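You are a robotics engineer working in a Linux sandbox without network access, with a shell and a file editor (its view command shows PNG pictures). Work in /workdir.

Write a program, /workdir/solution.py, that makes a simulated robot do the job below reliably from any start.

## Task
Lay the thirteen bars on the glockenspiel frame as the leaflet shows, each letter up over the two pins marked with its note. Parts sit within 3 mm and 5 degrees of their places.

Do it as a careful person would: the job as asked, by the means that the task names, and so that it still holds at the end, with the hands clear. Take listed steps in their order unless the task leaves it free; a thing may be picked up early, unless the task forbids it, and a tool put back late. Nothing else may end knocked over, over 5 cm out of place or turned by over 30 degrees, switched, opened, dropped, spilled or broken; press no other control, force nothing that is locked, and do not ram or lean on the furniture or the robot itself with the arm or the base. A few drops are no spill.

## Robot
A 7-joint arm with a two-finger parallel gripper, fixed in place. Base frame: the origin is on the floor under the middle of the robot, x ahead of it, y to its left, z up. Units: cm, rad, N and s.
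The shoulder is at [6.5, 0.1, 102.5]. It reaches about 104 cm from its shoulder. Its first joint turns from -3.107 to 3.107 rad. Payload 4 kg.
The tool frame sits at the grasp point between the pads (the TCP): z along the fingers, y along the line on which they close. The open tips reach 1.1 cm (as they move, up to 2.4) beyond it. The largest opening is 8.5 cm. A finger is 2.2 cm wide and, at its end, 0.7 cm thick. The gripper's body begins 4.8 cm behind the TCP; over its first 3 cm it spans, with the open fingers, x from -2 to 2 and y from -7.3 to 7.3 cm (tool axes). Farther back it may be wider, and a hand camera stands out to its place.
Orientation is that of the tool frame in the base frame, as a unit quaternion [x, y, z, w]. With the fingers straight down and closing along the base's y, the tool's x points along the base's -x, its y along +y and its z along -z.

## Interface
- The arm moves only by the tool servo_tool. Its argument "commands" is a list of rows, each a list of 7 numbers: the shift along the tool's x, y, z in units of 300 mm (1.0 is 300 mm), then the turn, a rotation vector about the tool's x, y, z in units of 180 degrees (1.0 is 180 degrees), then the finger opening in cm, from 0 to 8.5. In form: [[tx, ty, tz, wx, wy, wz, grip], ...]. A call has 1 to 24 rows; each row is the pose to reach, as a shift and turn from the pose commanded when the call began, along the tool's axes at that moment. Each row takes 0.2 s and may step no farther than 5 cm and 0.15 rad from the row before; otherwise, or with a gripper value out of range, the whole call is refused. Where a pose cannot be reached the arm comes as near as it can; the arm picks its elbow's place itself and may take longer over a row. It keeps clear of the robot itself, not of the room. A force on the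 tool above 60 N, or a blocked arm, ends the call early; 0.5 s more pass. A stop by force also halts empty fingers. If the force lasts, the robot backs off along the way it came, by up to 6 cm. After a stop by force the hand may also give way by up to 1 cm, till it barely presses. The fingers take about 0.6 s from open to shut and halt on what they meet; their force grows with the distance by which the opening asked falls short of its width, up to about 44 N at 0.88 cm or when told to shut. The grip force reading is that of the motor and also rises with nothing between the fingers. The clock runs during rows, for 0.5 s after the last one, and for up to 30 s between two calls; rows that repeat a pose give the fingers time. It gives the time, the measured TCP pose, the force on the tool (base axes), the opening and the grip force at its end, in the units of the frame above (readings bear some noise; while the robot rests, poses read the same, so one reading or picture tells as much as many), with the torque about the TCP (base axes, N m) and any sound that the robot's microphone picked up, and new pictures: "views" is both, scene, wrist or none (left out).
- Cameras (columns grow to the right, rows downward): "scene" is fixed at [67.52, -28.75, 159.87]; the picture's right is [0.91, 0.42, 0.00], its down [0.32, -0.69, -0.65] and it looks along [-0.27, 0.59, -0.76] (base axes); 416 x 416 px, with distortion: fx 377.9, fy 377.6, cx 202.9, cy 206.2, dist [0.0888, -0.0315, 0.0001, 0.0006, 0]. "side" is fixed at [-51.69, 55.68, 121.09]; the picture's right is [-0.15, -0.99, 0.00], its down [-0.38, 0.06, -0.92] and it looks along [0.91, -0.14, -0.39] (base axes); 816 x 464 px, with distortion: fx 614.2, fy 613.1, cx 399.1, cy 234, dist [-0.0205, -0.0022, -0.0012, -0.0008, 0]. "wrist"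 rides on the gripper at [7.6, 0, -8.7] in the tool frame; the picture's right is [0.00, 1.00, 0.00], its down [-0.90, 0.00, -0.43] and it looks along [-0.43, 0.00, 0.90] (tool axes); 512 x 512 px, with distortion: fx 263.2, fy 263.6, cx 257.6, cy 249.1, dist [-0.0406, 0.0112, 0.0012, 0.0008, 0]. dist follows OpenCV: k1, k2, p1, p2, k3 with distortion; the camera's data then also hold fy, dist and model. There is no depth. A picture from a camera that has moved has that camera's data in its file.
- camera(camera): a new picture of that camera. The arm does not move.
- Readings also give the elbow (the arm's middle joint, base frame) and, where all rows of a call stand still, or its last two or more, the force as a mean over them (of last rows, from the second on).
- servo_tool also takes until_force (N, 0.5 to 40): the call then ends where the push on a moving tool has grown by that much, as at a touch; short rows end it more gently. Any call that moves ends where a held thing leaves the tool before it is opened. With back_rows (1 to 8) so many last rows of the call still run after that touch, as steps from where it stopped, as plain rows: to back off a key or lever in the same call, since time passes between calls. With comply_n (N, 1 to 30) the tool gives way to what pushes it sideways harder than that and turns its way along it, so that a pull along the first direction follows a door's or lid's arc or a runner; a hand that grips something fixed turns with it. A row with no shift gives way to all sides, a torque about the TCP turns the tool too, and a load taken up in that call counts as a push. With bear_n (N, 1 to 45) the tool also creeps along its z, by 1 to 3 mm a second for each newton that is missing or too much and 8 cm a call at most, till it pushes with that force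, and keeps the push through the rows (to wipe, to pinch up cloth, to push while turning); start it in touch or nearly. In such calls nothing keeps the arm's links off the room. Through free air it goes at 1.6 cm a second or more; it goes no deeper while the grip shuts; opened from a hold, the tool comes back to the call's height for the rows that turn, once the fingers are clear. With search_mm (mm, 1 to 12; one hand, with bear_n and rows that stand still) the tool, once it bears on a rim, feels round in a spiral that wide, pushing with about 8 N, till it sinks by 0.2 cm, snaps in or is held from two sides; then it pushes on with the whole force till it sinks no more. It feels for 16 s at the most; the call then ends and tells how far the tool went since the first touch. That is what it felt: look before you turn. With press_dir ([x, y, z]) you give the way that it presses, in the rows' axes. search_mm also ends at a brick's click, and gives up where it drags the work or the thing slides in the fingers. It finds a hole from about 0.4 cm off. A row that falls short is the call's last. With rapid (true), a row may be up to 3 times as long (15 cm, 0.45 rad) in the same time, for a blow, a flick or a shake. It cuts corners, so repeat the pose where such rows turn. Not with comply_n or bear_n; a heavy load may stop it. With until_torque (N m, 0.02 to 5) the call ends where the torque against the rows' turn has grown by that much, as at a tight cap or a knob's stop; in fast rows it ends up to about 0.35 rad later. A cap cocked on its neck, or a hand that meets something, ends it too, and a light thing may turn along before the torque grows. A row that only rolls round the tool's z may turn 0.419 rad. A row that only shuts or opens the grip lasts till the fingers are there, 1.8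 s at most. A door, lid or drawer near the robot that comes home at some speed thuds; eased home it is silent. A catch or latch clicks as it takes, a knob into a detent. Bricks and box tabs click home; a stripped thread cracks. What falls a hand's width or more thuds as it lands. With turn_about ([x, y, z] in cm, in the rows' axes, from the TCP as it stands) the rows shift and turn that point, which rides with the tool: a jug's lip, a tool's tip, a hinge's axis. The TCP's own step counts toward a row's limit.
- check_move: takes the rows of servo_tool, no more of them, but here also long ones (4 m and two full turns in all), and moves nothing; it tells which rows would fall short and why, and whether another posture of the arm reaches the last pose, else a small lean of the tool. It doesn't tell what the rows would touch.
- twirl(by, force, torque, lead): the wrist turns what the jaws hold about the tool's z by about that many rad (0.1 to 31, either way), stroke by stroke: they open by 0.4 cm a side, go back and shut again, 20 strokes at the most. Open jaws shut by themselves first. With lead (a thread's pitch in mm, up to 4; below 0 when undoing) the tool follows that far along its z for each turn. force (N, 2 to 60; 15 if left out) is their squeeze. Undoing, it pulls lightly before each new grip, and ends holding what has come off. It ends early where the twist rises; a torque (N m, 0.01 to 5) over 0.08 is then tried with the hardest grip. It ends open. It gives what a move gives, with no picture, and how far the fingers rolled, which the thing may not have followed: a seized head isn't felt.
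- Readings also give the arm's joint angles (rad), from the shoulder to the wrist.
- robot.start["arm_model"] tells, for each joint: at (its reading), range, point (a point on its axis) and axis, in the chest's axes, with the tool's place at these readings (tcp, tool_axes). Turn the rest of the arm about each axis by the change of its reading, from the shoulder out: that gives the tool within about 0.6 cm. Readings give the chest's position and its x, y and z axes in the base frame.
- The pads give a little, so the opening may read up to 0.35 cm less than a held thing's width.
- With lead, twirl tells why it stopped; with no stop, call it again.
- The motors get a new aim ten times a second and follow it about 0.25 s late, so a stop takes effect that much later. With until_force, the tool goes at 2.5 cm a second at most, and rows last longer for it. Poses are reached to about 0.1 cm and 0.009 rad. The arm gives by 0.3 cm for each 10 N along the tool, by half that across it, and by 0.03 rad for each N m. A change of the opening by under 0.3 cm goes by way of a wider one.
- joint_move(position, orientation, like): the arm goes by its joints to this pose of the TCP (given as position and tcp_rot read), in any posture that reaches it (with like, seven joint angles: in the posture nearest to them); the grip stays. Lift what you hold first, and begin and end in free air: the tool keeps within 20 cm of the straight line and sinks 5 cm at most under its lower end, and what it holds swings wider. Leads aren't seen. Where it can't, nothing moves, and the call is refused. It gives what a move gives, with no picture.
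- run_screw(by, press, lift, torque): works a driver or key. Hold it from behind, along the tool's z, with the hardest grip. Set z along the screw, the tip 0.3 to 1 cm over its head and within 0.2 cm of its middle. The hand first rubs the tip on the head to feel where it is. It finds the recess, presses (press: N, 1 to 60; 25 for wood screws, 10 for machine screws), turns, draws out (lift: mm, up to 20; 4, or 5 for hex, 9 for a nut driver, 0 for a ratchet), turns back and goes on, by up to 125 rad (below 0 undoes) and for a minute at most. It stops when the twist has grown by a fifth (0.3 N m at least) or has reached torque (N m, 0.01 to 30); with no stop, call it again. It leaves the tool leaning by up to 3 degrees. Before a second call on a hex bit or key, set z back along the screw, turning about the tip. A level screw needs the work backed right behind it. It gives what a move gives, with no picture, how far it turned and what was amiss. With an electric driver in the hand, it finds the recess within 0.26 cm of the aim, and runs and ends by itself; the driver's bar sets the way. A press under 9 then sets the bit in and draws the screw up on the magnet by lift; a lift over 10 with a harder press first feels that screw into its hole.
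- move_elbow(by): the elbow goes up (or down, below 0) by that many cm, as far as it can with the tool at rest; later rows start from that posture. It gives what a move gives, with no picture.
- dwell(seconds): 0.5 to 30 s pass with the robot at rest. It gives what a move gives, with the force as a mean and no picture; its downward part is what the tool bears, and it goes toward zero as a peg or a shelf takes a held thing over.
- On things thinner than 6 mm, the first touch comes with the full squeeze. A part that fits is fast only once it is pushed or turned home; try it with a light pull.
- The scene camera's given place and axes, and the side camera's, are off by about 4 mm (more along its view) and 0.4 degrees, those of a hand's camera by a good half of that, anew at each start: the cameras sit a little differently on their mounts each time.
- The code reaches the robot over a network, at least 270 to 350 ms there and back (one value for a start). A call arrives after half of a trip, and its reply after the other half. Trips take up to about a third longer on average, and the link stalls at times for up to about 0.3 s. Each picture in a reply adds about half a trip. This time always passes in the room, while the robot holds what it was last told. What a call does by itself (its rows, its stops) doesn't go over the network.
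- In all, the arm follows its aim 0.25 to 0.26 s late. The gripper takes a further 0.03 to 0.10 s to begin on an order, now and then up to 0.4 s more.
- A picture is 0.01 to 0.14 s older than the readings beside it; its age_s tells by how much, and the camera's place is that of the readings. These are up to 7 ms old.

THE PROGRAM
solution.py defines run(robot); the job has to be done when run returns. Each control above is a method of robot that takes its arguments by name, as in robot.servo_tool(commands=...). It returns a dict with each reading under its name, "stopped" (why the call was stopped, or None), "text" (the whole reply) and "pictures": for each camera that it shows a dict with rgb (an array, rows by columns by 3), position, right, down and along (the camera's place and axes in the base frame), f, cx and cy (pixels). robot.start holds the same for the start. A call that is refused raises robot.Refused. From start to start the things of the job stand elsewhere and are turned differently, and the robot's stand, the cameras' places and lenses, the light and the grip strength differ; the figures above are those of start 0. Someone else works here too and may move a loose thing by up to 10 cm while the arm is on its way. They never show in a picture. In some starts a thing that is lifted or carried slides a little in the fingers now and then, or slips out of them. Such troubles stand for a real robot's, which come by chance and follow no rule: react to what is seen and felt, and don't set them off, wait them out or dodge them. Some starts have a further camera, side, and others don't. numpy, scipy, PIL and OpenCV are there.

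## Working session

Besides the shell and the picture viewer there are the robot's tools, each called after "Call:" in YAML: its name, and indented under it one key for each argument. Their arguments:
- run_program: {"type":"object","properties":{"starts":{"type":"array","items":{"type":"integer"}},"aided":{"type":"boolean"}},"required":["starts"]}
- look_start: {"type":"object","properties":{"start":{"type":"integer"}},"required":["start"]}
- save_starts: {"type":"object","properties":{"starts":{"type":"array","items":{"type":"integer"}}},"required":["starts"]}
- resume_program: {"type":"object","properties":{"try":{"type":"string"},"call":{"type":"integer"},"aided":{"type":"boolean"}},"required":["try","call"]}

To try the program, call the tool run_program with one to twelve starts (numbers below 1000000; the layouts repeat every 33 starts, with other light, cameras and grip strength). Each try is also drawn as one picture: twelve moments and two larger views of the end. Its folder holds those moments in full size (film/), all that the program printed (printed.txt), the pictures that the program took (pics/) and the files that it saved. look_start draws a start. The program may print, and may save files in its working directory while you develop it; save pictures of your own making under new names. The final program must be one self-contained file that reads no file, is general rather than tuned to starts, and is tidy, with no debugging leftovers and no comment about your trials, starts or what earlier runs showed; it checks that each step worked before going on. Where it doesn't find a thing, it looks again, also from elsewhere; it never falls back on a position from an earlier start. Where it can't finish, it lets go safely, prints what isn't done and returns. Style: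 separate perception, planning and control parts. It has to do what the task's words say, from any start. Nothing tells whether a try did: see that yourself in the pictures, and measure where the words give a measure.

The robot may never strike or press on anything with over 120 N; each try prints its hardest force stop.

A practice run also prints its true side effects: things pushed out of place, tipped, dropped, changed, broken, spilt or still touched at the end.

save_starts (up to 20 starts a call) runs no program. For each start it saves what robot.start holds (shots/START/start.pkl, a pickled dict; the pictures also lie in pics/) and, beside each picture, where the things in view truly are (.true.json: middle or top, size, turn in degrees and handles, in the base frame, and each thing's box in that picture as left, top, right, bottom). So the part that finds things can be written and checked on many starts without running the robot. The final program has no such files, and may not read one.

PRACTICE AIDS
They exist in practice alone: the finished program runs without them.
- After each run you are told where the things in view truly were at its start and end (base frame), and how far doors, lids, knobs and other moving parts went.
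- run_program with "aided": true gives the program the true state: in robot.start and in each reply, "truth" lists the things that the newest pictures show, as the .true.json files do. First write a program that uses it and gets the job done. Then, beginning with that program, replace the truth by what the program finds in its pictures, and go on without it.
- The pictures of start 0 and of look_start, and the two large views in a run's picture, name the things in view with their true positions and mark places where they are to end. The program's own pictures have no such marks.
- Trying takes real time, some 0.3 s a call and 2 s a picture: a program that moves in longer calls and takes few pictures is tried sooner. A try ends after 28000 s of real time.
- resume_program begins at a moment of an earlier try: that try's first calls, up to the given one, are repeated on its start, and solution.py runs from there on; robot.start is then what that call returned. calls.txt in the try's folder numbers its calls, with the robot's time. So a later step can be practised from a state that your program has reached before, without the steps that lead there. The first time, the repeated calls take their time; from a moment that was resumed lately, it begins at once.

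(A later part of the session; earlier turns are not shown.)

```bash
cd /workdir; wc -l src/*.py; cat src/p0_head.py src/p1*.py
```

```text
  122 src/p0_head.py
  104 src/p1_view.py
  121 src/p2_frame.py
  264 src/p3_bars.py
  149 src/p4_plan.py
  457 src/p5_ctrl.py
 1217 total
"""Lays the thirteen bars of a glockenspiel on their pins.

The file has four parts: what is known about the instrument and the hand,
perception, planning and control.  Lengths are in cm and angles in rad.
"""
from contextlib import contextmanager
from dataclasses import dataclass, replace
from functools import cached_property, lru_cache
from itertools import product

import cv2
import numpy as np
from scipy.optimize import least_squares, linear_sum_assignment
from scipy.spatial.transform import Rotation

# =============================================================================
# The instrument and the hand
# =============================================================================

SCALE = ["C", "C#", "D", "D#", "E", "F", "F#", "G", "G#", "A", "A#", "B", "C'"]
LEAFLET_ORDER = [n for n in SCALE if "#" in n] + [n for n in SCALE if "#" not in n]
LENGTH = {note: 11.2 * 2 ** (-step / 24) for step, note in enumerate(SCALE)}
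BAR_WIDTH, BAR_THICKNESS = 2.0, 0.5
HOLE_RADIUS, HOLE_SHARE = 0.3, 0.276      # holes lie this share of the length off the middle

# Frame axes: x to the player's right, y away from the player, origin at the
# height of the felt on which the bars lie.
COLUMN = dict(zip(SCALE, [-3.5, -3, -2.5, -2, -1.5, -0.5, 0, 0.5, 1, 1.5, 2, 2.5, 3.5]))
COLUMN_PITCH = 2.9
RAILS = [(-0.024, -7.554, 0.124, 11.847), (-0.024, -2.368, 0.036, 11.759),    # x, y, turn,
         (-1.474, 2.284, -0.038, 8.859), (-1.468, 7.591, -0.129, 8.926)]      # half length
RAIL_HALF_WIDTH = 0.565
BOARD_HALF_SIZE = np.array([12.8, 11.4])
FELT_HEIGHT, PIN_HEIGHT = 2.6, 1.3        # felt over the desk, pins over the felt
RAIL_HEIGHT = 1.4                         # felt over the frame's board
REST_HEIGHT, MAT_HEIGHT = 1.7, 0.7        # a bar rest's rails and its mat, over the desk
SUPPORT_HEIGHTS = np.array([0, MAT_HEIGHT, REST_HEIGHT, FELT_HEIGHT])
USUAL_DESK_HEIGHT = 76.0                  # a first guess; the height is then measured

LETTER_STROKES = {                        # polylines in a box 8 wide and 8 high
    "A": [[(0, 0), (4, 8), (8, 0)], [(1.3, 2.4), (6.7, 2.4)]],
    "B": [[(0, 0), (0, 8), (5, 8), (7, 7.2), (7, 5.2), (5, 4.2), (0, 4.2)],
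          [(5, 4.2), (7.8, 3.2), (7.8, 1), (5, 0), (0, 0)]],
    "C": [[(7.7, 6.3), (6, 7.8), (3, 8), (0.8, 6.7), (0, 4), (0.8, 1.3), (3, 0), (6, 0.2), (8, 1.9)]],
    "D": [[(0, 0), (0, 8), (4, 8), (7, 6.7), (8, 4), (7, 1.3), (4, 0), (0, 0)]],
    "E": [[(7.7, 8), (0, 8), (0, 0), (8, 0)], [(0, 4.1), (7.2, 4.1)]],
    "F": [[(8, 8), (0, 8), (0, 0)], [(0, 3.8), (7.7, 3.8)]],
    "G": [[(7.7, 6.4), (6, 7.8), (3, 8), (0.8, 6.7), (0, 4), (0.8, 1.3), (3, 0), (6, 0.1),
           (8, 1.2), (8, 3.7), (4.6, 3.7)]],
    "#": [[(1.5, 0), (3.5, 8)], [(4.7, 0), (6.7, 8)], [(0, 2.4), (7.6, 2.4)], [(0.5, 5.6), (8, 5.6)]],
    "'": [[(4, 8), (4, 5.8)]],
}

TIP_LENGTH = 2.4                          # from the TCP to the ends of nearly shut fingers
FINGER_HALF_WIDTH, FINGER_THICKNESS = 1.1, 0.7
WRIST_TO_TIP = 33.35
WRIST_REACH = (27.0, 71.7)                # how near to the shoulder the wrist gets, and how far
UP = np.array([0.0, 0.0, 1.0])


def turn(axis, angle):
    """Rotation matrix for a turn about "x", "y" or "z"."""
    return Rotation.from_euler(axis, angle).as_matrix()


def wrap(angle):
    return (angle + np.pi) % (2 * np.pi) - np.pi


@dataclass(frozen=True, eq=False)
class Pose:
    """A place and a set of axes (the columns of `axes`)."""
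    at: np.ndarray
    axes: np.ndarray

    def __matmul__(self, other):
        return Pose(self.outer(other.at), self.axes @ other.axes)

    def outer(self, points):
        return np.asarray(points) @ self.axes.T + self.at

    def inner(self, points):
        return (np.asarray(points) - self.at) @ self.axes

    def inverse(self):
        return Pose(-self.at @ self.axes, self.axes.T)

    def shifted(self, by):
        return Pose(self.at + by, self.axes)

    def nudged(self, change):
        """Moved by a shift and a rotation vector, both in its own axes."""
        return self @ Pose(np.asarray(change[:3]), Rotation.from_rotvec(change[3:]).as_matrix())

    @property
    def heading(self):
        return np.arctan2(self.axes[1, 0], self.axes[0, 0])


@dataclass(frozen=True, eq=False)
class Bar:
    """A bar's x points to the top of its letter, its z out of the lettered face."""
    note: str
    pose: Pose
    outline_score: float = 0.0
    letter_score: float = 0.0


def slot(frame, note):
    """The pose of a bar that lies on its pins."""
    half = LENGTH[note] / 2
    y = 0.12 + half if "#" in note else -0.26 - half
    return frame @ Pose(np.array([COLUMN[note] * COLUMN_PITCH, y, BAR_THICKNESS / 2]), turn("z", np.pi / 2))


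@lru_cache
def pin_places():
    """Where the pins stand, in the frame's x and y."""
    origin = Pose(np.zeros(3), np.eye(3))
    return np.array([slot(origin, note).outer([end * HOLE_SHARE * LENGTH[note], 0, 0])[:2]
                     for note in SCALE for end in (-1, 1)])


# =============================================================================
# Perception: pictures
# =============================================================================

class View:
    """A picture, with the camera that took it."""

    def __init__(self, picture, finger_gap=None, mount_error=np.zeros(6)):
        self.rgb = np.asarray(picture["rgb"], np.float32)
        left, _, right = np.linalg.svd(np.array([picture[k] for k in ("right", "down", "along")]).T)
        self.stated = Pose(np.array(picture["position"], float), left @ right)
        self.camera = self.stated.nudged(mount_error)
        self.focal = np.array([picture["f"], picture.get("fy", picture["f"])])
        self.middle = np.array([picture["cx"], picture["cy"]])
        self.distortion = picture.get("dist", np.zeros(5))
        self.finger_gap = finger_gap
        self._tones = {}

    def project(self, points, camera=None):
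        """Pixels of points; those behind or far beside the camera land outside the picture."""
        local = (camera or self.camera).inner(points)
        depth = np.maximum(local[..., 2], 1e-3)
        x, y = local[..., 0] / depth, local[..., 1] / depth
        k1, k2, p1, p2, k3 = self.distortion
        r2 = np.minimum(x * x + y * y, 2.2)
        gain = 1 + r2 * (k1 + r2 * (k2 + r2 * k3))
        bent = np.stack([x * gain + 2 * p1 * x * y + p2 * (r2 + 2 * x * x),
                         y * gain + 2 * p2 * x * y + p1 * (r2 + 2 * y * y)], -1)
        return np.where(r2[..., None] < 2.2, bent * self.focal + self.middle, -1e3)

    @staticmethod
    def sample(image, pixels):
        """Values of an image at a two-dimensional array of pixels."""
        return cv2.remap(image, pixels.astype(np.float32), None, cv2.INTER_LINEAR)

    def edge_normals(self, points, tangents):
        """Pixels of points on edges, and unit vectors across these edges in the picture."""
        pixels = self.project(points)
        along = self.project(points + 0.01 * tangents) - pixels
        across = np.stack([along[..., 1], -along[..., 0]], -1)
        return pixels, across / (np.linalg.norm(across, axis=-1, keepdims=True) + 1e-9)

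    def flatten(self, image, plane, half_size, per_cm):
        """The image as it lies on a plane (columns along x, rows along y), and where it is seen."""
        x, y = (np.arange(-round(h * per_cm), round(h * per_cm) + 1) / per_cm for h in half_size)
        x, y = np.meshgrid(x, y)
        pixels = self.project(plane.outer(np.stack([x, y, 0 * x], -1)))
        return self.sample(image, pixels), self.sample(self.clear, pixels)

    @cached_property
    def clear(self):
        """1 where the picture shows the room, 0 at its border and on the hand."""
        mask = np.zeros(self.rgb.shape[:2], np.float32)
        mask[3:-3, 3:-3] = 1
        if self.finger_gap is not None:
            tip, base = 0.042 * self.finger_gap - 0.01, 0.047 * self.finger_gap
            half = np.array([(0, 0.67), (base, 0.67), (base, 0.44), (tip, 0.24), (tip, 0.07), (tip + 0.15, 0.09),
                             (tip + 0.26, 0.32), (tip + 0.46, 0.32), (tip + 1.3, 0.9), (1.3, 1.3), (0, 1.3)])
            for side in (-1, 1):
                cv2.fillPoly(mask, [np.int32(half * [side, 1] * self.focal + self.middle)], 0)
        return mask

    def shows(self, points, bars):
        """Which points are in the picture, and hidden neither by the hand nor by these bars."""
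        shown = self.sample(self.clear, self.project(points)[None])[0] > 0.99
        for bar in bars:
            half = np.array([LENGTH[bar.note], BAR_WIDTH, BAR_THICKNESS]) / 2 + 0.05
            eye = bar.pose.inner(self.camera.at)
            way = bar.pose.inner(points) - eye + 1e-9
            enter, leave = np.sort([(-half - eye) / way, (half - eye) / way], axis=0)
            shown &= enter.max(1) > np.minimum(leave.min(1), 1)
        return shown

    def tone(self, blur):
        """Smoothed logarithmic colour, in which an edge is as strong in shadow as in light."""
        if blur not in self._tones:
            self._tones[blur] = cv2.GaussianBlur(np.log(self.rgb + 20), (0, 0), blur)
        return self._tones[blur]

    @cached_property
    def crimson(self):
        """High on the frame's felt and low on its brass pins; near 0 on wood and on bars."""
        red, green, blue = cv2.split(self.rgb + 8)
        return np.log(red * blue / green ** 2)

    @cached_property
    def felt(self):
        """How much each pixel looks like the frame's felt, from 0 to 1."""
        return np.clip((self.crimson - 0.25) / 0.3, 0, 1)

    @cached_property
    def greenness(self):
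        """How much each pixel looks like the mat of a bar rest, from 0 to 1."""
        red, green, blue = cv2.split(self.rgb + 4)
        return np.clip((0.89 - red / green) / 0.13, 0, 1) * np.clip((1 - blue / green) / 0.08, 0, 1)

    @cached_property
    def greyness(self):
        """How colourless each pixel is, from 0 to 1.  Bars are, and what they lie on is not."""
        rgb = cv2.GaussianBlur(self.rgb, (0, 0), 1.0)
        saturation = np.ptp(rgb, axis=2) / (rgb.max(axis=2) + 6)
        return np.clip((0.42 - saturation) / 0.27, 0, 1)
```

```bash
cd /workdir; cat src/p2*.py
```

```text
# =============================================================================
# Perception: the frame
# =============================================================================

def level_pose(x, y, z, heading):
    return Pose(np.array([x, y, z], float), turn("z", heading))


def covers(pose, half_size, points):
    """Which points lie over or under a rectangle in the x and y of a pose."""
    return (np.abs(pose.inner(points)[..., :2]) < half_size).all(-1)


def rail_poses():
    return [(level_pose(x, y, 0, angle), half) for x, y, angle, half in RAILS]


@lru_cache
def rail_outline():
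    """Points round the tops of the rails, and tangents there, in the frame's axes."""
    points, tangents = [], []
    for rail, half in rail_poses():
        for side in (-1, 1):
            edge = [(t * half, side * RAIL_HALF_WIDTH, 0) for t in np.linspace(-0.96, 0.96, 36)]
            end = [(side * half, t * RAIL_HALF_WIDTH, 0) for t in np.linspace(-0.55, 0.55, 6)]
            points += list(rail.outer(edge + end))
            tangents += [side * rail.axes[:, 0]] * len(edge) + [-side * rail.axes[:, 1]] * len(end)
    return np.array(points), np.array(tangents)


def search_frame(view, middle, radius, laid=()):
    """The frame's rough pose near a point at felt height, and how well its rails match there.

    `laid` are the notes of the bars that lie on it.
    """
    per_cm, size = 3, 17
    felt = np.multiply(*view.flatten(view.felt, Pose(middle, np.eye(3)), (radius + size,) * 2, per_cm))
    x, y = np.meshgrid(*[np.arange(-size * per_cm, size * per_cm + 1) / per_cm] * 2)
    grid = np.stack([x, y, 0 * x], -1)
    best = (None, 0.0)
    for heading in np.radians(np.arange(0, 360, 3)):
        frame = level_pose(0, 0, 0, heading)
        board = covers(frame, BOARD_HALF_SIZE + 1, grid)
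        bare = np.any([covers(frame @ rail, (half, RAIL_HALF_WIDTH + 0.1), grid) for rail, half in rail_poses()], 0)
        for note in laid:
            bare &= ~covers(slot(frame, note), (LENGTH[note] / 2, BAR_WIDTH / 2), grid)
        template = np.float32(bare / bare.sum() - (board & ~bare) / (board & ~bare).sum())
        _, score, _, (col, row) = cv2.minMaxLoc(cv2.matchTemplate(felt, template, cv2.TM_CCORR))
        if score > best[1]:
            best = (frame.shifted(middle + [col / per_cm - radius, row / per_cm - radius, 0]), score)
    return best


def measure_rail_edges(view, frame, bars, reach):
    """Where the felt ends, looked for within `reach` pixels of where `frame` puts it.

    Returns the points that should show (in the frame's axes), the pixels at which they were
    found (NaN if they were not), and the directions in which these were measured.
    """
    points, tangents = rail_outline()
    shown = view.shows(frame.outer(points), bars)
    pixels, outward = view.edge_normals(frame.outer(points), tangents @ frame.axes.T)
    steps, span = np.arange(-reach - 2, reach + 2.01, 0.25), 14
    lines = pixels[:, None] + steps[:, None] * outward[:, None]
    crimson = view.sample(view.crimson, lines)
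    drops = (crimson[:, :-span] - crimson[:, span:]) * (crimson[:, :-span] > 0.4)
    start = drops.argmax(1)
    rgb = np.take_along_axis(view.sample(view.rgb, lines), (start[:, None] + np.arange(span + 1))[..., None], 1) + 3
    excess = rgb[..., 0] - rgb[..., 1] * rgb[:, -1:, 0] / rgb[:, -1:, 1]
    covered = np.clip(excess / np.maximum(excess[:, :1], 1), 0, 1).sum(1) - 0.5
    offset = np.where(drops.max(1) > 0.35, steps[start] + 0.25 * covered, np.nan)
    return points[shown], (pixels + offset[:, None] * outward)[shown], outward[shown]


def measure_pins(view, frame, bars, reach):
    """The same as `measure_rail_edges`, for points on the pins' axes."""
    points = np.array([(x, y, z) for x, y in pin_places() for z in (0.7, 0.85, 1.0, 1.15)])
    shown = view.shows(frame.outer(points), bars)
    pixels, across = view.edge_normals(frame.outer(points), UP)
    steps, span = np.arange(-reach - 4, reach + 4.01, 0.25), 32
    crimson = view.sample(cv2.GaussianBlur(view.crimson, (0, 0), 0.7), pixels[:, None] + steps[:, None] * across[:, None])
    windows = np.lib.stride_tricks.sliding_window_view(crimson, span + 1, axis=1)
    depth = np.clip(np.minimum(windows[..., :1], windows[..., -1:]) - windows, 0, None)
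    start = depth[..., span // 4:-span // 4].sum(2).argmax(1)
    depth = depth[np.arange(len(points)), start]
    middle = (depth ** 2 @ np.arange(span + 1)) / ((depth ** 2).sum(1) + 1e-9)
    offset = np.where(depth.max(1) > 0.12, steps[start] + 0.25 * middle, np.nan)
    return points[shown], (pixels + offset[:, None] * across)[shown], across[shown]


def fit_frame(views, frame, bars=(), reaches=(8, 4, 2), calibrate=False):
    """Fits the frame to its pins and to the edges of its rails, as far as `bars` leave them in sight.

    With `calibrate`, the frame's height and the hand camera's mounting error are fitted too, and
    the views are corrected.  Returns the frame, that error, and the share of the points in sight
    that agree with the fit.
    """
    spread = np.array([1, 1, 0.1, 2, 0.3, 0.3, 0.3, 0.01, 0.01, 0.01])[:10 if calibrate else 3]

    def unpack(x):
        lift = x[3] if calibrate else 0
        cameras = [view.stated.nudged(x[4:]) if calibrate else view.camera for view in views]
        return frame.nudged([x[0], x[1], lift, 0, 0, x[2]]), cameras

    def misses(x, marks):
        pose, cameras = unpack(x)
        return np.concatenate([((view.project(pose.outer(points), camera) - pixels) * across).sum(1)
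                               for view, camera, in_view in zip(views, cameras, marks)
                               for points, pixels, across in in_view])

    x = np.zeros(len(spread))
    for reach in reaches:
        marks = [[measure(view, unpack(x)[0], bars, reach) for measure in (measure_rail_edges, measure_pins)]
                 for view in views]
        x = least_squares(lambda x: np.r_[np.nan_to_num(misses(x, marks)), 0.3 * x / spread], x, x_scale=spread,
                          loss="cauchy", f_scale=max(0.4, reach / 4)).x
        for view, camera in zip(views, unpack(x)[1]):
            view.camera = camera
    agree = np.abs(misses(x, marks)) < 1
    return unpack(x)[0], x[4:], agree.sum() / max(len(agree), 40)
```

```bash
cd /workdir; cat src/p3*.py
```

```text
# =============================================================================
# Perception: the bars
# =============================================================================

LEGIBLE = 0.6                             # least score for a letter
FAINT_OUTLINE, CLEAR_OUTLINE = 0.3, 0.42  # least scores for an outline with a letter, and without
SURVEY_RADIUS = 15
LEVEL_SPREAD = (0.3, 0.2, 0, 0, 0, 0.03)  # of a bar that may have slid but not risen or tipped
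LETTER_PER_CM, LETTER_HALF_SIZE = 20, (0.85, 0.75)
FACE_POINTS = np.array([(x, y, 0) for x in np.linspace(-0.44, 0.44, 9) for y in (-0.6, 0.6)])   # x: share of length


@lru_cache
def bar_outline():
    """Points on a bar's edges (x as a share of its length), their tangents and weights,
    and the normals of the two faces that meet there."""
    x, y, z = np.eye(3)
    half_width, half_thickness = BAR_WIDTH / 2, BAR_THICKNESS / 2
    rows = []
    for face in (-1, 1):
        for side in (-1, 1):
            rows += [(t, side * half_width * y + face * half_thickness * z, x, 1.0, face * z, side * y)
                     for t in np.linspace(-0.46, 0.46, 14)]
            rows += [(side / 2, t * y + face * half_thickness * z, y, 1.5, face * z, side * x)
                     for t in np.linspace(-0.7, 0.7, 5)]
            rows += [(side / 2, face * half_width * y, z, 1.5, face * y, side * x)]
            rows += [(side * HOLE_SHARE, np.array([HOLE_RADIUS * np.cos(a), HOLE_RADIUS * np.sin(a), face * half_thickness]),
                      np.array([-np.sin(a), np.cos(a), 0]), 1.0, face * z, face * z) for a in np.arange(8) * np.pi / 4]
    return [np.array(column) for column in zip(*rows)]


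def outline_scores(views, places, axes, lengths, blur):
    """For each of many poses of a bar, how well the pictures show edges round a grey face, from 0 to 1."""
    share, offset, tangent, weight, first_face, second_face = bar_outline()
    to_outer = axes.transpose(0, 2, 1)
    local = offset + (lengths[:, None] * share)[..., None] * [1, 0, 0]
    points = local @ to_outer + places[:, None]
    face = (FACE_POINTS * np.c_[lengths, np.ones((len(lengths), 2))][:, None]) @ to_outer + places[:, None]
    edges, edges_seen, grey, face_seen = 0.0, 0.0, 1.0, 1.0
    for view in views:
        sight = ((view.camera.at - places)[:, None] @ axes) - local
        sight /= np.linalg.norm(sight, axis=-1, keepdims=True)
        facing, facing_too = (sight * first_face).sum(-1), (sight * second_face).sum(-1)
        pixels, across = view.edge_normals(points, tangent @ to_outer)
        shown = weight * np.clip(2 * np.maximum(facing, facing_too), 0, 1) * view.sample(view.clear, pixels)
        tone, step = view.tone(blur), 1.2 * blur * across
        contrast = np.linalg.norm(view.sample(tone, pixels + step) - view.sample(tone, pixels - step), axis=-1)
        edges += (shown * contrast / (contrast + 0.3)).sum(1)
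        edges_seen += shown.sum(1)
        pixels = view.project(face)
        shown = view.sample(view.clear, pixels)
        grey += (shown * view.sample(view.greyness, pixels)).sum(1)
        face_seen += shown.sum(1)
    return edges / np.maximum(edges_seen, 30) * (0.25 + 0.75 * grey / face_seen)


def fit_bar(views, pose, length, spread, length_spread=0.0, rounds=12, tries=120):
    """Fits a bar to its edges by a shrinking random search.

    `spread` tells how far its pose may be off: three shifts and three turns in the bar's own axes.
    Returns the pose, the length and the outline score.
    """
    spread = np.r_[spread, length_spread]
    free = np.flatnonzero(spread)
    random = np.random.default_rng(0)
    mean, scatter = np.zeros(len(free)), np.eye(len(free))
    for round_ in range(rounds):
        draws = mean + random.standard_normal((tries, len(free))) @ np.linalg.cholesky(scatter).T
        draws[0] = mean
        change = np.zeros((tries, 7))
        change[:, free] = draws * spread[free]
        scores = outline_scores(views, pose.outer(change[:, :3]),
                                pose.axes @ Rotation.from_rotvec(change[:, 3:6]).as_matrix(),
                                length + change[:, 6], blur=2.0 if round_ < rounds // 3 else 1.0)
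        best = np.argsort(0.002 * (draws ** 2).sum(1) - scores)[:tries // 8]
        scatter = 0.3 * scatter + 0.7 * (draws[best] - mean).T @ (draws[best] - mean) / len(best)
        mean = draws[best].mean(0)
    return pose.nudged(change[0, :6]), length + change[0, 6], scores[0]


@lru_cache
def letter_template(note):
    """A note's print as it lies on its bar: light on the black sharps, dark on the naturals."""
    if "#" in note:
        boxes, half_height, pen = [(-0.68, -0.02), (0.14, 0.72)], 0.39, 0.15
    elif len(note) == 2:
        boxes, half_height, pen = [(-0.55, 0.3), (0.5, 0.62)], 0.48, 0.15
    else:
        half = {"A": 0.45, "C": 0.43, "G": 0.44, "D": 0.39}.get(note, 0.36)
        boxes, half_height, pen = [(-half, half)], 0.48, 0.15
    fine = 5 * LETTER_PER_CM
    size = np.round(np.multiply(LETTER_HALF_SIZE, LETTER_PER_CM)).astype(int) * 2 + 1
    canvas = np.zeros(5 * size[::-1], np.float32)
    for sign, (left, right) in zip(note, boxes):
        for stroke in LETTER_STROKES[sign]:
            points = np.array(stroke) / 8 * [right - left, 2 * half_height] + [left, -half_height]
            cv2.polylines(canvas, [np.int32(points * fine + 2.5 * size)], False, 1, round(pen * fine))
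    template = cv2.GaussianBlur(cv2.resize(canvas, size, interpolation=cv2.INTER_AREA), (0, 0), 1.0)
    return stroke_contrast(template if "#" in note else -template)


def stroke_contrast(patch):
    return patch - cv2.GaussianBlur(patch, (0, 0), 0.25 * LETTER_PER_CM, borderType=cv2.BORDER_REFLECT)


def letter_scores(views, pose, notes):
    """How well the face along the pose's z shows each note's letter, upright, from -1 to 1."""
    face = pose @ Pose(UP * BAR_THICKNESS / 2, turn("z", -np.pi / 2))
    scores = np.zeros(len(notes))
    for view in views:
        patch, seen = view.flatten(view.tone(0.5), face, LETTER_HALF_SIZE, LETTER_PER_CM)
        sight = face.inner(view.camera.at)
        if seen.mean() > 0.7 and sight[2] > 0.3 * np.linalg.norm(sight):
            patch = stroke_contrast(patch.mean(2))
            scores = np.maximum(scores, [
                cv2.matchTemplate(patch, letter_template(n)[2:-2, 2:-2], cv2.TM_CCOEFF_NORMED).max() for n in notes])
    return scores


def bar_candidates(view, plane, radius):
    """Level poses on a plane where a picture shows two edges a bar's width apart, with grey between."""
    per_cm, size = 6, 5
    reach = (radius + size,) * 2
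    tone, seen = view.flatten(view.tone(1.0), plane, reach, per_cm)
    grey = view.flatten(view.greyness, plane, reach, per_cm)[0] * seen
    slope_x, slope_y = (cv2.Sobel(tone, cv2.CV_32F, *order) / 4 for order in ((1, 0), (0, 1)))
    seen = cv2.erode(seen, np.ones((3, 3)))
    x, y = np.meshgrid(*[np.arange(-size * per_cm, size * per_cm + 1) / per_cm] * 2)
    headings, responses = np.radians(np.arange(0, 180, 5)), []
    for heading in headings:
        cos, sin = np.float32([np.cos(heading), np.sin(heading)])
        contrast = np.linalg.norm(slope_y * cos - slope_x * sin, axis=-1)
        contrast = seen * contrast / (contrast + 0.3)

        def band(image, offset, half_width):
            inside = (np.abs(x * cos + y * sin) < 4) & (np.abs(y * cos - x * sin - offset) < half_width)
            return cv2.matchTemplate(image, np.float32(inside / inside.sum()), cv2.TM_CCORR)

        edges = np.minimum(band(contrast, -1, 0.17), band(contrast, 1, 0.17)) - band(contrast, 0, 0.5)
        stands_out = band(grey, 0, 0.6) - np.maximum(band(grey, -1.6, 0.3), band(grey, 1.6, 0.3))
        responses.append(edges + 0.3 * band(grey, 0, 0.6) + 0.2 * stands_out)
    response, best_heading = np.max(responses, axis=0), headings[np.argmax(responses, axis=0)]
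    x, y = np.meshgrid(*[(np.arange(len(response)) - (len(response) - 1) / 2) / per_cm] * 2)
    grid, found = np.stack([x, y, 0 * x], -1), []
    while response.max() > 0.25 and len(found) < 20:
        peak = np.unravel_index(response.argmax(), response.shape)
        found.append(level_pose(*grid[peak], best_heading[peak]))
        alike = np.abs(np.sin(best_heading - best_heading[peak])) < 0.3
        response[alike & (np.abs(found[-1].inner(grid)[..., :2]) < (4.5, 1.0)).all(-1)] = 0
    return [plane @ pose for pose in found]


def clash(first, second):
    """Whether two bars, each given by pose and length, would run through each other."""
    core = first[0].outer(FACE_POINTS * [first[1], 1, 1])
    inside = (np.abs(second[0].inner(core)) < (second[1] / 2, BAR_WIDTH / 2, 0.3)).all(1)
    return inside.sum() >= 2


def fit_unknown_bar(views, seed):
    """The pose, length and outline score of a bar near a seed, however it lies."""
    sight = views[0].camera.at - seed.at
    starts = [seed.shifted(sight / sight[2] * rise) for rise in (-1.3, 0, 1.3)]
    fits = [fit_bar(views, start, 9.6, (1.2, 0.3, 0.6, 0.3, 0.12, 0.05), 1.0, rounds=9) for start in starts]
    pose, length, _ = max(fits, key=lambda fit: fit[2])
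    return fit_bar(views, pose, length, (0.5, 0.15, 0.25, 0.2, 0.06, 0.02), 0.7, rounds=15)


def settle(views, fit, desk):
    """The same fit laid level on the nearest support, if the pictures allow that."""
    pose, length, score = fit
    heights = desk + SUPPORT_HEIGHTS + BAR_THICKNESS / 2
    height = heights[np.abs(heights - pose.at[2]).argmin()]
    if abs(pose.axes[2, 2]) < 0.93 or abs(height - pose.at[2]) > 0.6:
        return fit
    level = fit_bar(views, level_pose(*pose.at[:2], height, pose.heading), length, LEVEL_SPREAD, 0.3, rounds=9)
    return level if level[2] > score - 0.03 else fit


def name_bars(views, fits, unplaced):
    """Gives fitted bars their notes, each at most once, by their lengths and letters.

    A bar that shows no letter can only be one of the `unplaced` notes, and is taken to lie face down.
    """
    turns = [np.eye(3), turn("z", np.pi), turn("x", np.pi), turn("y", np.pi)]
    options, costs = [], np.zeros((len(fits), len(SCALE)))
    for row, (pose, length, score) in enumerate(fits):
        poses = sorted((Pose(pose.at, pose.axes @ t) for t in turns), key=lambda p: p.axes[2, 2])
        letters = np.array([letter_scores(views, p, SCALE) for p in poses])
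        legible = letters.max() > LEGIBLE
        options.append([Bar(note, poses[column.argmax() if legible else 0], score, column.max())
                        for note, column in zip(SCALE, letters.T)])
        if legible:
            doubt = 5 * (letters.max() - letters.max(0))
        else:
            doubt = np.where(np.isin(SCALE, unplaced) & (score > CLEAR_OUTLINE), 0.7, 9)
        costs[row] = ((length - np.array([LENGTH[n] for n in SCALE])) / 0.7) ** 2 + doubt - 2.5 * score
    costs = np.minimum(costs, 0)
    return [options[row][col] for row, col in zip(*linear_sum_assignment(costs)) if costs[row, col] < 0]


def explains(view, fit, seed):
    """Whether a well fitted bar accounts for a candidate in a picture."""
    pose, _, score = fit
    axis = view.project(pose.outer(np.outer(np.linspace(-8, 8, 50), (1, 0, 0))))
    return (score > 0.55 and abs(seed.axes[:, 0] @ pose.axes[:, 0]) > 0.98
            and np.linalg.norm(axis - view.project(seed.at), axis=1).min() < 6)


def find_bars(views, plane, desk, expected, unplaced):
    """The bars that lie near a plane's origin, from pictures taken at several places."""
    confirmed = (follow_bar(views, bar.note, bar.pose, LEVEL_SPREAD, retry=False) for bar in expected)
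    fits = [(bar.pose, LENGTH[bar.note], bar.outline_score) for bar in confirmed if bar]
    for seed in bar_candidates(views[0], plane, SURVEY_RADIUS):
        if not any(explains(views[0], fit, seed) for fit in fits):
            fits.append(settle(views, fit_unknown_bar(views, seed), desk))
    kept = []
    for fit in sorted(fits, key=lambda fit: -fit[2]):
        if fit[2] > FAINT_OUTLINE and not any(clash(fit, other) for other in kept):
            kept.append(fit)
    return name_bars(views, kept, unplaced)


def follow_bar(views, note, pose, spread, retry=True):
    """The bar with this note near a pose at which it is expected, letter up, or None."""
    for widen in (1, 3) if retry else (1,):
        found, _, score = fit_bar(views, pose, LENGTH[note], np.multiply(spread, widen), rounds=18)
        letters = letter_scores(views, found, SCALE)
        own = letters[SCALE.index(note)]
        if score > FAINT_OUTLINE and own > max(LEGIBLE, letters.max() - 0.04):
            return Bar(note, found, score, own)
    return None


def find_rests(views, plane, radius):
    """The middles of the green bar rests that the pictures show on a plane."""
    votes = sum(np.multiply(*view.flatten(view.greenness, plane, (radius, radius), 1)) for view in views)
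    cover = cv2.blur(np.minimum(votes, 1), (17, 17))
    middles = []
    while cover.max() > 0.12 and len(middles) < 4:
        row, col = np.unravel_index(cover.argmax(), cover.shape)
        rows, cols = np.indices(cover.shape)
        near = np.hypot(rows - row, cols - col) < 20
        weights = np.minimum(votes, 1) * near
        middles.append(plane.outer([np.average(cols, weights=weights) - radius,
                                    np.average(rows, weights=weights) - radius, 0]))
        cover[np.hypot(rows - row, cols - col) < 26] = 0
    return middles


def find_bare_desk(views, plane, half_size, ignore):
    """The middle of a patch, near the plane's origin, where two pictures agree on bare desk."""
    per_cm, reach = 3, np.array([22, 12])
    patches, seen = zip(*(view.flatten(view.tone(1.0), plane, reach, per_cm) for view in views))
    first, second = (p.mean(2) - cv2.GaussianBlur(p.mean(2), (0, 0), per_cm) for p in patches)
    both, one, two = (cv2.blur(p, (3 * per_cm,) * 2) for p in (first * second, first ** 2, second ** 2))
    agreement = np.clip(both / np.sqrt(one * two + 1e-7), 0, 0.6) / 0.6 * seen[0] * seen[1]
    grid = np.dstack([*(np.indices(first.shape)[::-1] / per_cm - reach[:, None, None]), 0 * first])
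    agreement[(np.abs(ignore.pose.inner(plane.outer(grid))) < (LENGTH[ignore.note] / 2 + 2, 3, 3)).all(-1)] = 0.9
    bare = cv2.blur(agreement, tuple(2 * per_cm * np.array(half_size) + 1), borderType=cv2.BORDER_CONSTANT)
    best = np.unravel_index((bare - 0.01 * np.linalg.norm(grid, axis=-1)).argmax(), bare.shape)
    return plane.outer(grid[best]), bare[best]
```

```bash
cd /workdir; cat src/p4*.py
```

```text
# =============================================================================
# Planning.  Hand poses are those of the point between the finger ends.
# =============================================================================

CAMERA_IN_HAND = np.array([7.6, 0.0, -8.7 - TIP_LENGTH])
CLEAR_SIGHT = np.array([-0.14, 0.0, 1.0])     # a line of sight well clear of the fingers
DEEP_GRIP = 0.75                              # finger ends this far under a bar hold it firmly
LEANS = np.radians(np.arange(0, 42, 3))
FLIP_LEANS = np.radians([55, -48])            # of the hand, before and after it turns a bar over
ON_EDGE = 0.65                                # a bar whose face points less upward or downward than this


@dataclass(frozen=True, eq=False)
class Grasp:
    hand: Pose
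    opening: float
    width: float                              # of the bar between the fingers
    spare: float                              # the grip still holds if the hand stops this much higher
    direct: bool                              # the bar can go from this grip straight to its pins


def hand_axes(heading, lean=0.0, roll=0.0):
    """Fingers down and the camera towards `heading`; a lean points the fingers that way too."""
    return turn("z", heading) @ turn("x", np.pi) @ turn("y", lean) @ turn("x", roll)


def corner_drop(hand, gap=0.0):
    """How far the lowest corner of the fingers lies under the hand's point."""
    return FINGER_HALF_WIDTH * abs(hand.axes[2, 0]) + (gap / 2 + FINGER_THICKNESS) * abs(hand.axes[2, 1])


def at_height(pose, height):
    return Pose(np.r_[pose.at[:2], height], pose.axes)


def is_seated(bar, frame):
    miss = slot(frame, bar.note).inverse() @ bar.pose
    return bool((np.abs(miss.at) < (0.5, 0.5, 0.4)).all() and abs(miss.heading) < 0.09 and miss.axes[2, 2] > 0.994)


class Planner:
    def __init__(self, shoulder):
        self.shoulder = shoulder

    def bearing(self, point):
        return np.arctan2(*(point - self.shoulder)[1::-1])

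    def reaches(self, hand):
        """Whether the arm stretches that far, and the wrist turns that way with room to spare."""
        wrist = hand.at - WRIST_TO_TIP * hand.axes[:, 2]
        heading = np.arctan2(hand.axes[0, 1], -hand.axes[1, 1])
        return (WRIST_REACH[0] < np.linalg.norm(wrist - self.shoulder) < WRIST_REACH[1]
                and abs(wrap(heading - self.bearing(hand.at))) < 2.0)

    def viewpoint(self, target, heading, height, lean=0.1, roll=0.0):
        """The hand `height` over a target, so that its camera sees it clear of the fingers, or None."""
        for more in sorted(np.r_[LEANS, -LEANS], key=abs):
            axes = hand_axes(heading, lean + more, roll)
            camera, sight = axes @ CAMERA_IN_HAND, axes @ CLEAR_SIGHT
            hand = Pose(target - camera + sight * (height + camera[2]) / sight[2], axes)
            if self.reaches(hand):
                return hand
        return None

    def grasp(self, bar, frame, others, failed):
        """The best way to take a bar, unlike the grasps that have `failed`, or None."""
        on_edge = abs(bar.pose.axes[2, 2]) < ON_EDGE
        closing, width = (bar.pose.axes[:, 2], BAR_THICKNESS) if on_edge else (bar.pose.axes[:, 1], BAR_WIDTH)
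        half_height = (BAR_WIDTH + BAR_THICKNESS - width) / 2
        down = closing * closing[2] - UP
        options = []
        for side, lean, along, room in product((1, -1), np.r_[LEANS, -LEANS[3::3]], (0, -1.2, 1.2, -2.8, 2.8), (1.2, 0.6, 0.25)):
            y, z = side * closing, down / np.linalg.norm(down)
            middle = bar.pose.outer([along, 0, 0])
            hand = Pose(middle, np.stack([np.cross(y, z), y, z], 1) @ turn("y", lean))
            if not self.reaches(hand.shifted(4 * UP)):
                continue
            clearance = finger_clearance(hand, width + room, frame, others)
            depth = min(half_height + DEEP_GRIP - FINGER_HALF_WIDTH * abs(np.sin(lean)), clearance)
            hand = hand.shifted(depth * z)
            bite = depth + half_height + 0.5 * FINGER_HALF_WIDTH * abs(np.sin(lean))
            if bite < 0.25:
                continue
            final = slot(frame, bar.note) @ bar.pose.inverse() @ hand
            direct = (not on_edge and bar.pose.axes[2, 2] > 0 and final.axes[2, 2] < -0.75
                      and self.reaches(final.shifted(3 * UP)))
            cost = 0.15 * abs(along) + 0.8 * abs(lean) - min(bite, 1.0) - 0.4 * room - 1.5 * direct
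            cost += 0.6 * sum(np.linalg.norm((hand.at - old.hand.at)[:2]) < 0.7 for old in failed)
            options.append((cost, Grasp(hand, width + room, width, bite - 0.25, direct)))
        return min(options, key=lambda option: option[0])[1] if options else None

    def set_down(self, bar, held, place):
        """The hand that lays a held bar on the desk along the x of `place`, or None.

        A bar that stands on its edge is left leaning away from the frame, so that it falls flat.
        """
        if abs(bar.pose.axes[2, 2]) < ON_EDGE:
            poses = [place.shifted(UP) @ Pose(np.zeros(3), turn("x", 0.6) @ turn("z", swing) @ turn("x", roll))
                     for swing in (0, np.pi) for roll in (-np.pi / 2, np.pi / 2)]
        else:
            poses = [place.shifted(UP * BAR_THICKNESS / 2) @ Pose(np.zeros(3), turn("z", swing) @ turn("x", roll))
                     for swing in (0, np.pi) for roll in (0, np.pi)]
        hands = [pose @ held.inverse() for pose in sorted(poses, key=lambda pose: -pose.axes[2, 2])]
        return next((hand for hand in hands if hand.axes[2, 2] < -0.6 and self.reaches(hand)), None)

    def flip_heading(self, bar):
        """The way along a bar in which the hand can turn it over, or None."""
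        ways = [np.arctan2(*(sign * bar.pose.axes[1::-1, 0])) for sign in (1, -1)]
        ways.sort(key=lambda way: -wrap(way - self.bearing(bar.pose.at)))
        return next((way for way in ways if all(self.reaches(Pose(bar.pose.at + 4 * UP, hand_axes(way, lean)))
                                                for lean in FLIP_LEANS)), None)


def on_corner(point, heading, lean):
    """The hand with the finger corners that are farthest from its camera at a point."""
    axes = hand_axes(heading, lean)
    return Pose(point + FINGER_HALF_WIDTH * axes[:, 0], axes)


def flip_arc(start, heading, half_length, desk):
    """Hand poses that tip over a bar which stands on its end, held by the finger corners at `start`."""
    first, last = np.radians([103, 165])
    poses = []
    for share in np.linspace(0.25, 1, 4):
        angle = first + share * (last - first)
        away = 1.3 * half_length * (np.cos(first) - np.cos(angle))
        sink = (start[2] - desk) * (np.sin(angle) / np.sin(first) - 1)
        poses.append(on_corner(start + turn("z", heading) @ [away, 0, sink], heading, FLIP_LEANS[1] * (1 - 0.7 * share)))
    return poses


def finger_clearance(hand, opening, frame, others):
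    """How far open fingers can go down from a pose before they meet the desk, the frame or other bars."""
    ends = hand.outer([(x, side * (opening / 2 + y), 0) for x in np.linspace(-1.1, 1.1, 7)
                       for side in (-1, 1) for y in (0.05, 0.4, 0.72)])
    local = frame.inner(ends)
    ground = np.full(len(ends), 0.03 - FELT_HEIGHT)
    ground[(np.abs(local[:, :2]) < BOARD_HALF_SIZE + 0.1).all(1)] = 0.1 - RAIL_HEIGHT
    for rail, half in rail_poses():
        ground[(np.abs(rail.inner(local)[:, :2]) < (half, RAIL_HALF_WIDTH)).all(1)] = 0.0
    ground[(np.linalg.norm(local[:, None, :2] - pin_places(), axis=-1) < 0.35).any(1)] = PIN_HEIGHT + 0.1
    for other in others:
        inside = other.pose.inner(ends + np.outer(other.pose.at[2] - ends[:, 2], UP))
        covered = (np.abs(inside[:, :2]) < (LENGTH[other.note] / 2, BAR_WIDTH / 2)).all(1)
        top = other.pose.outer(inside * [1, 1, 0])[:, 2] + BAR_THICKNESS / 2 - frame.at[2]
        ground = np.where(covered, np.maximum(ground, top), ground)
    return (local[:, 2] - ground).min()
```

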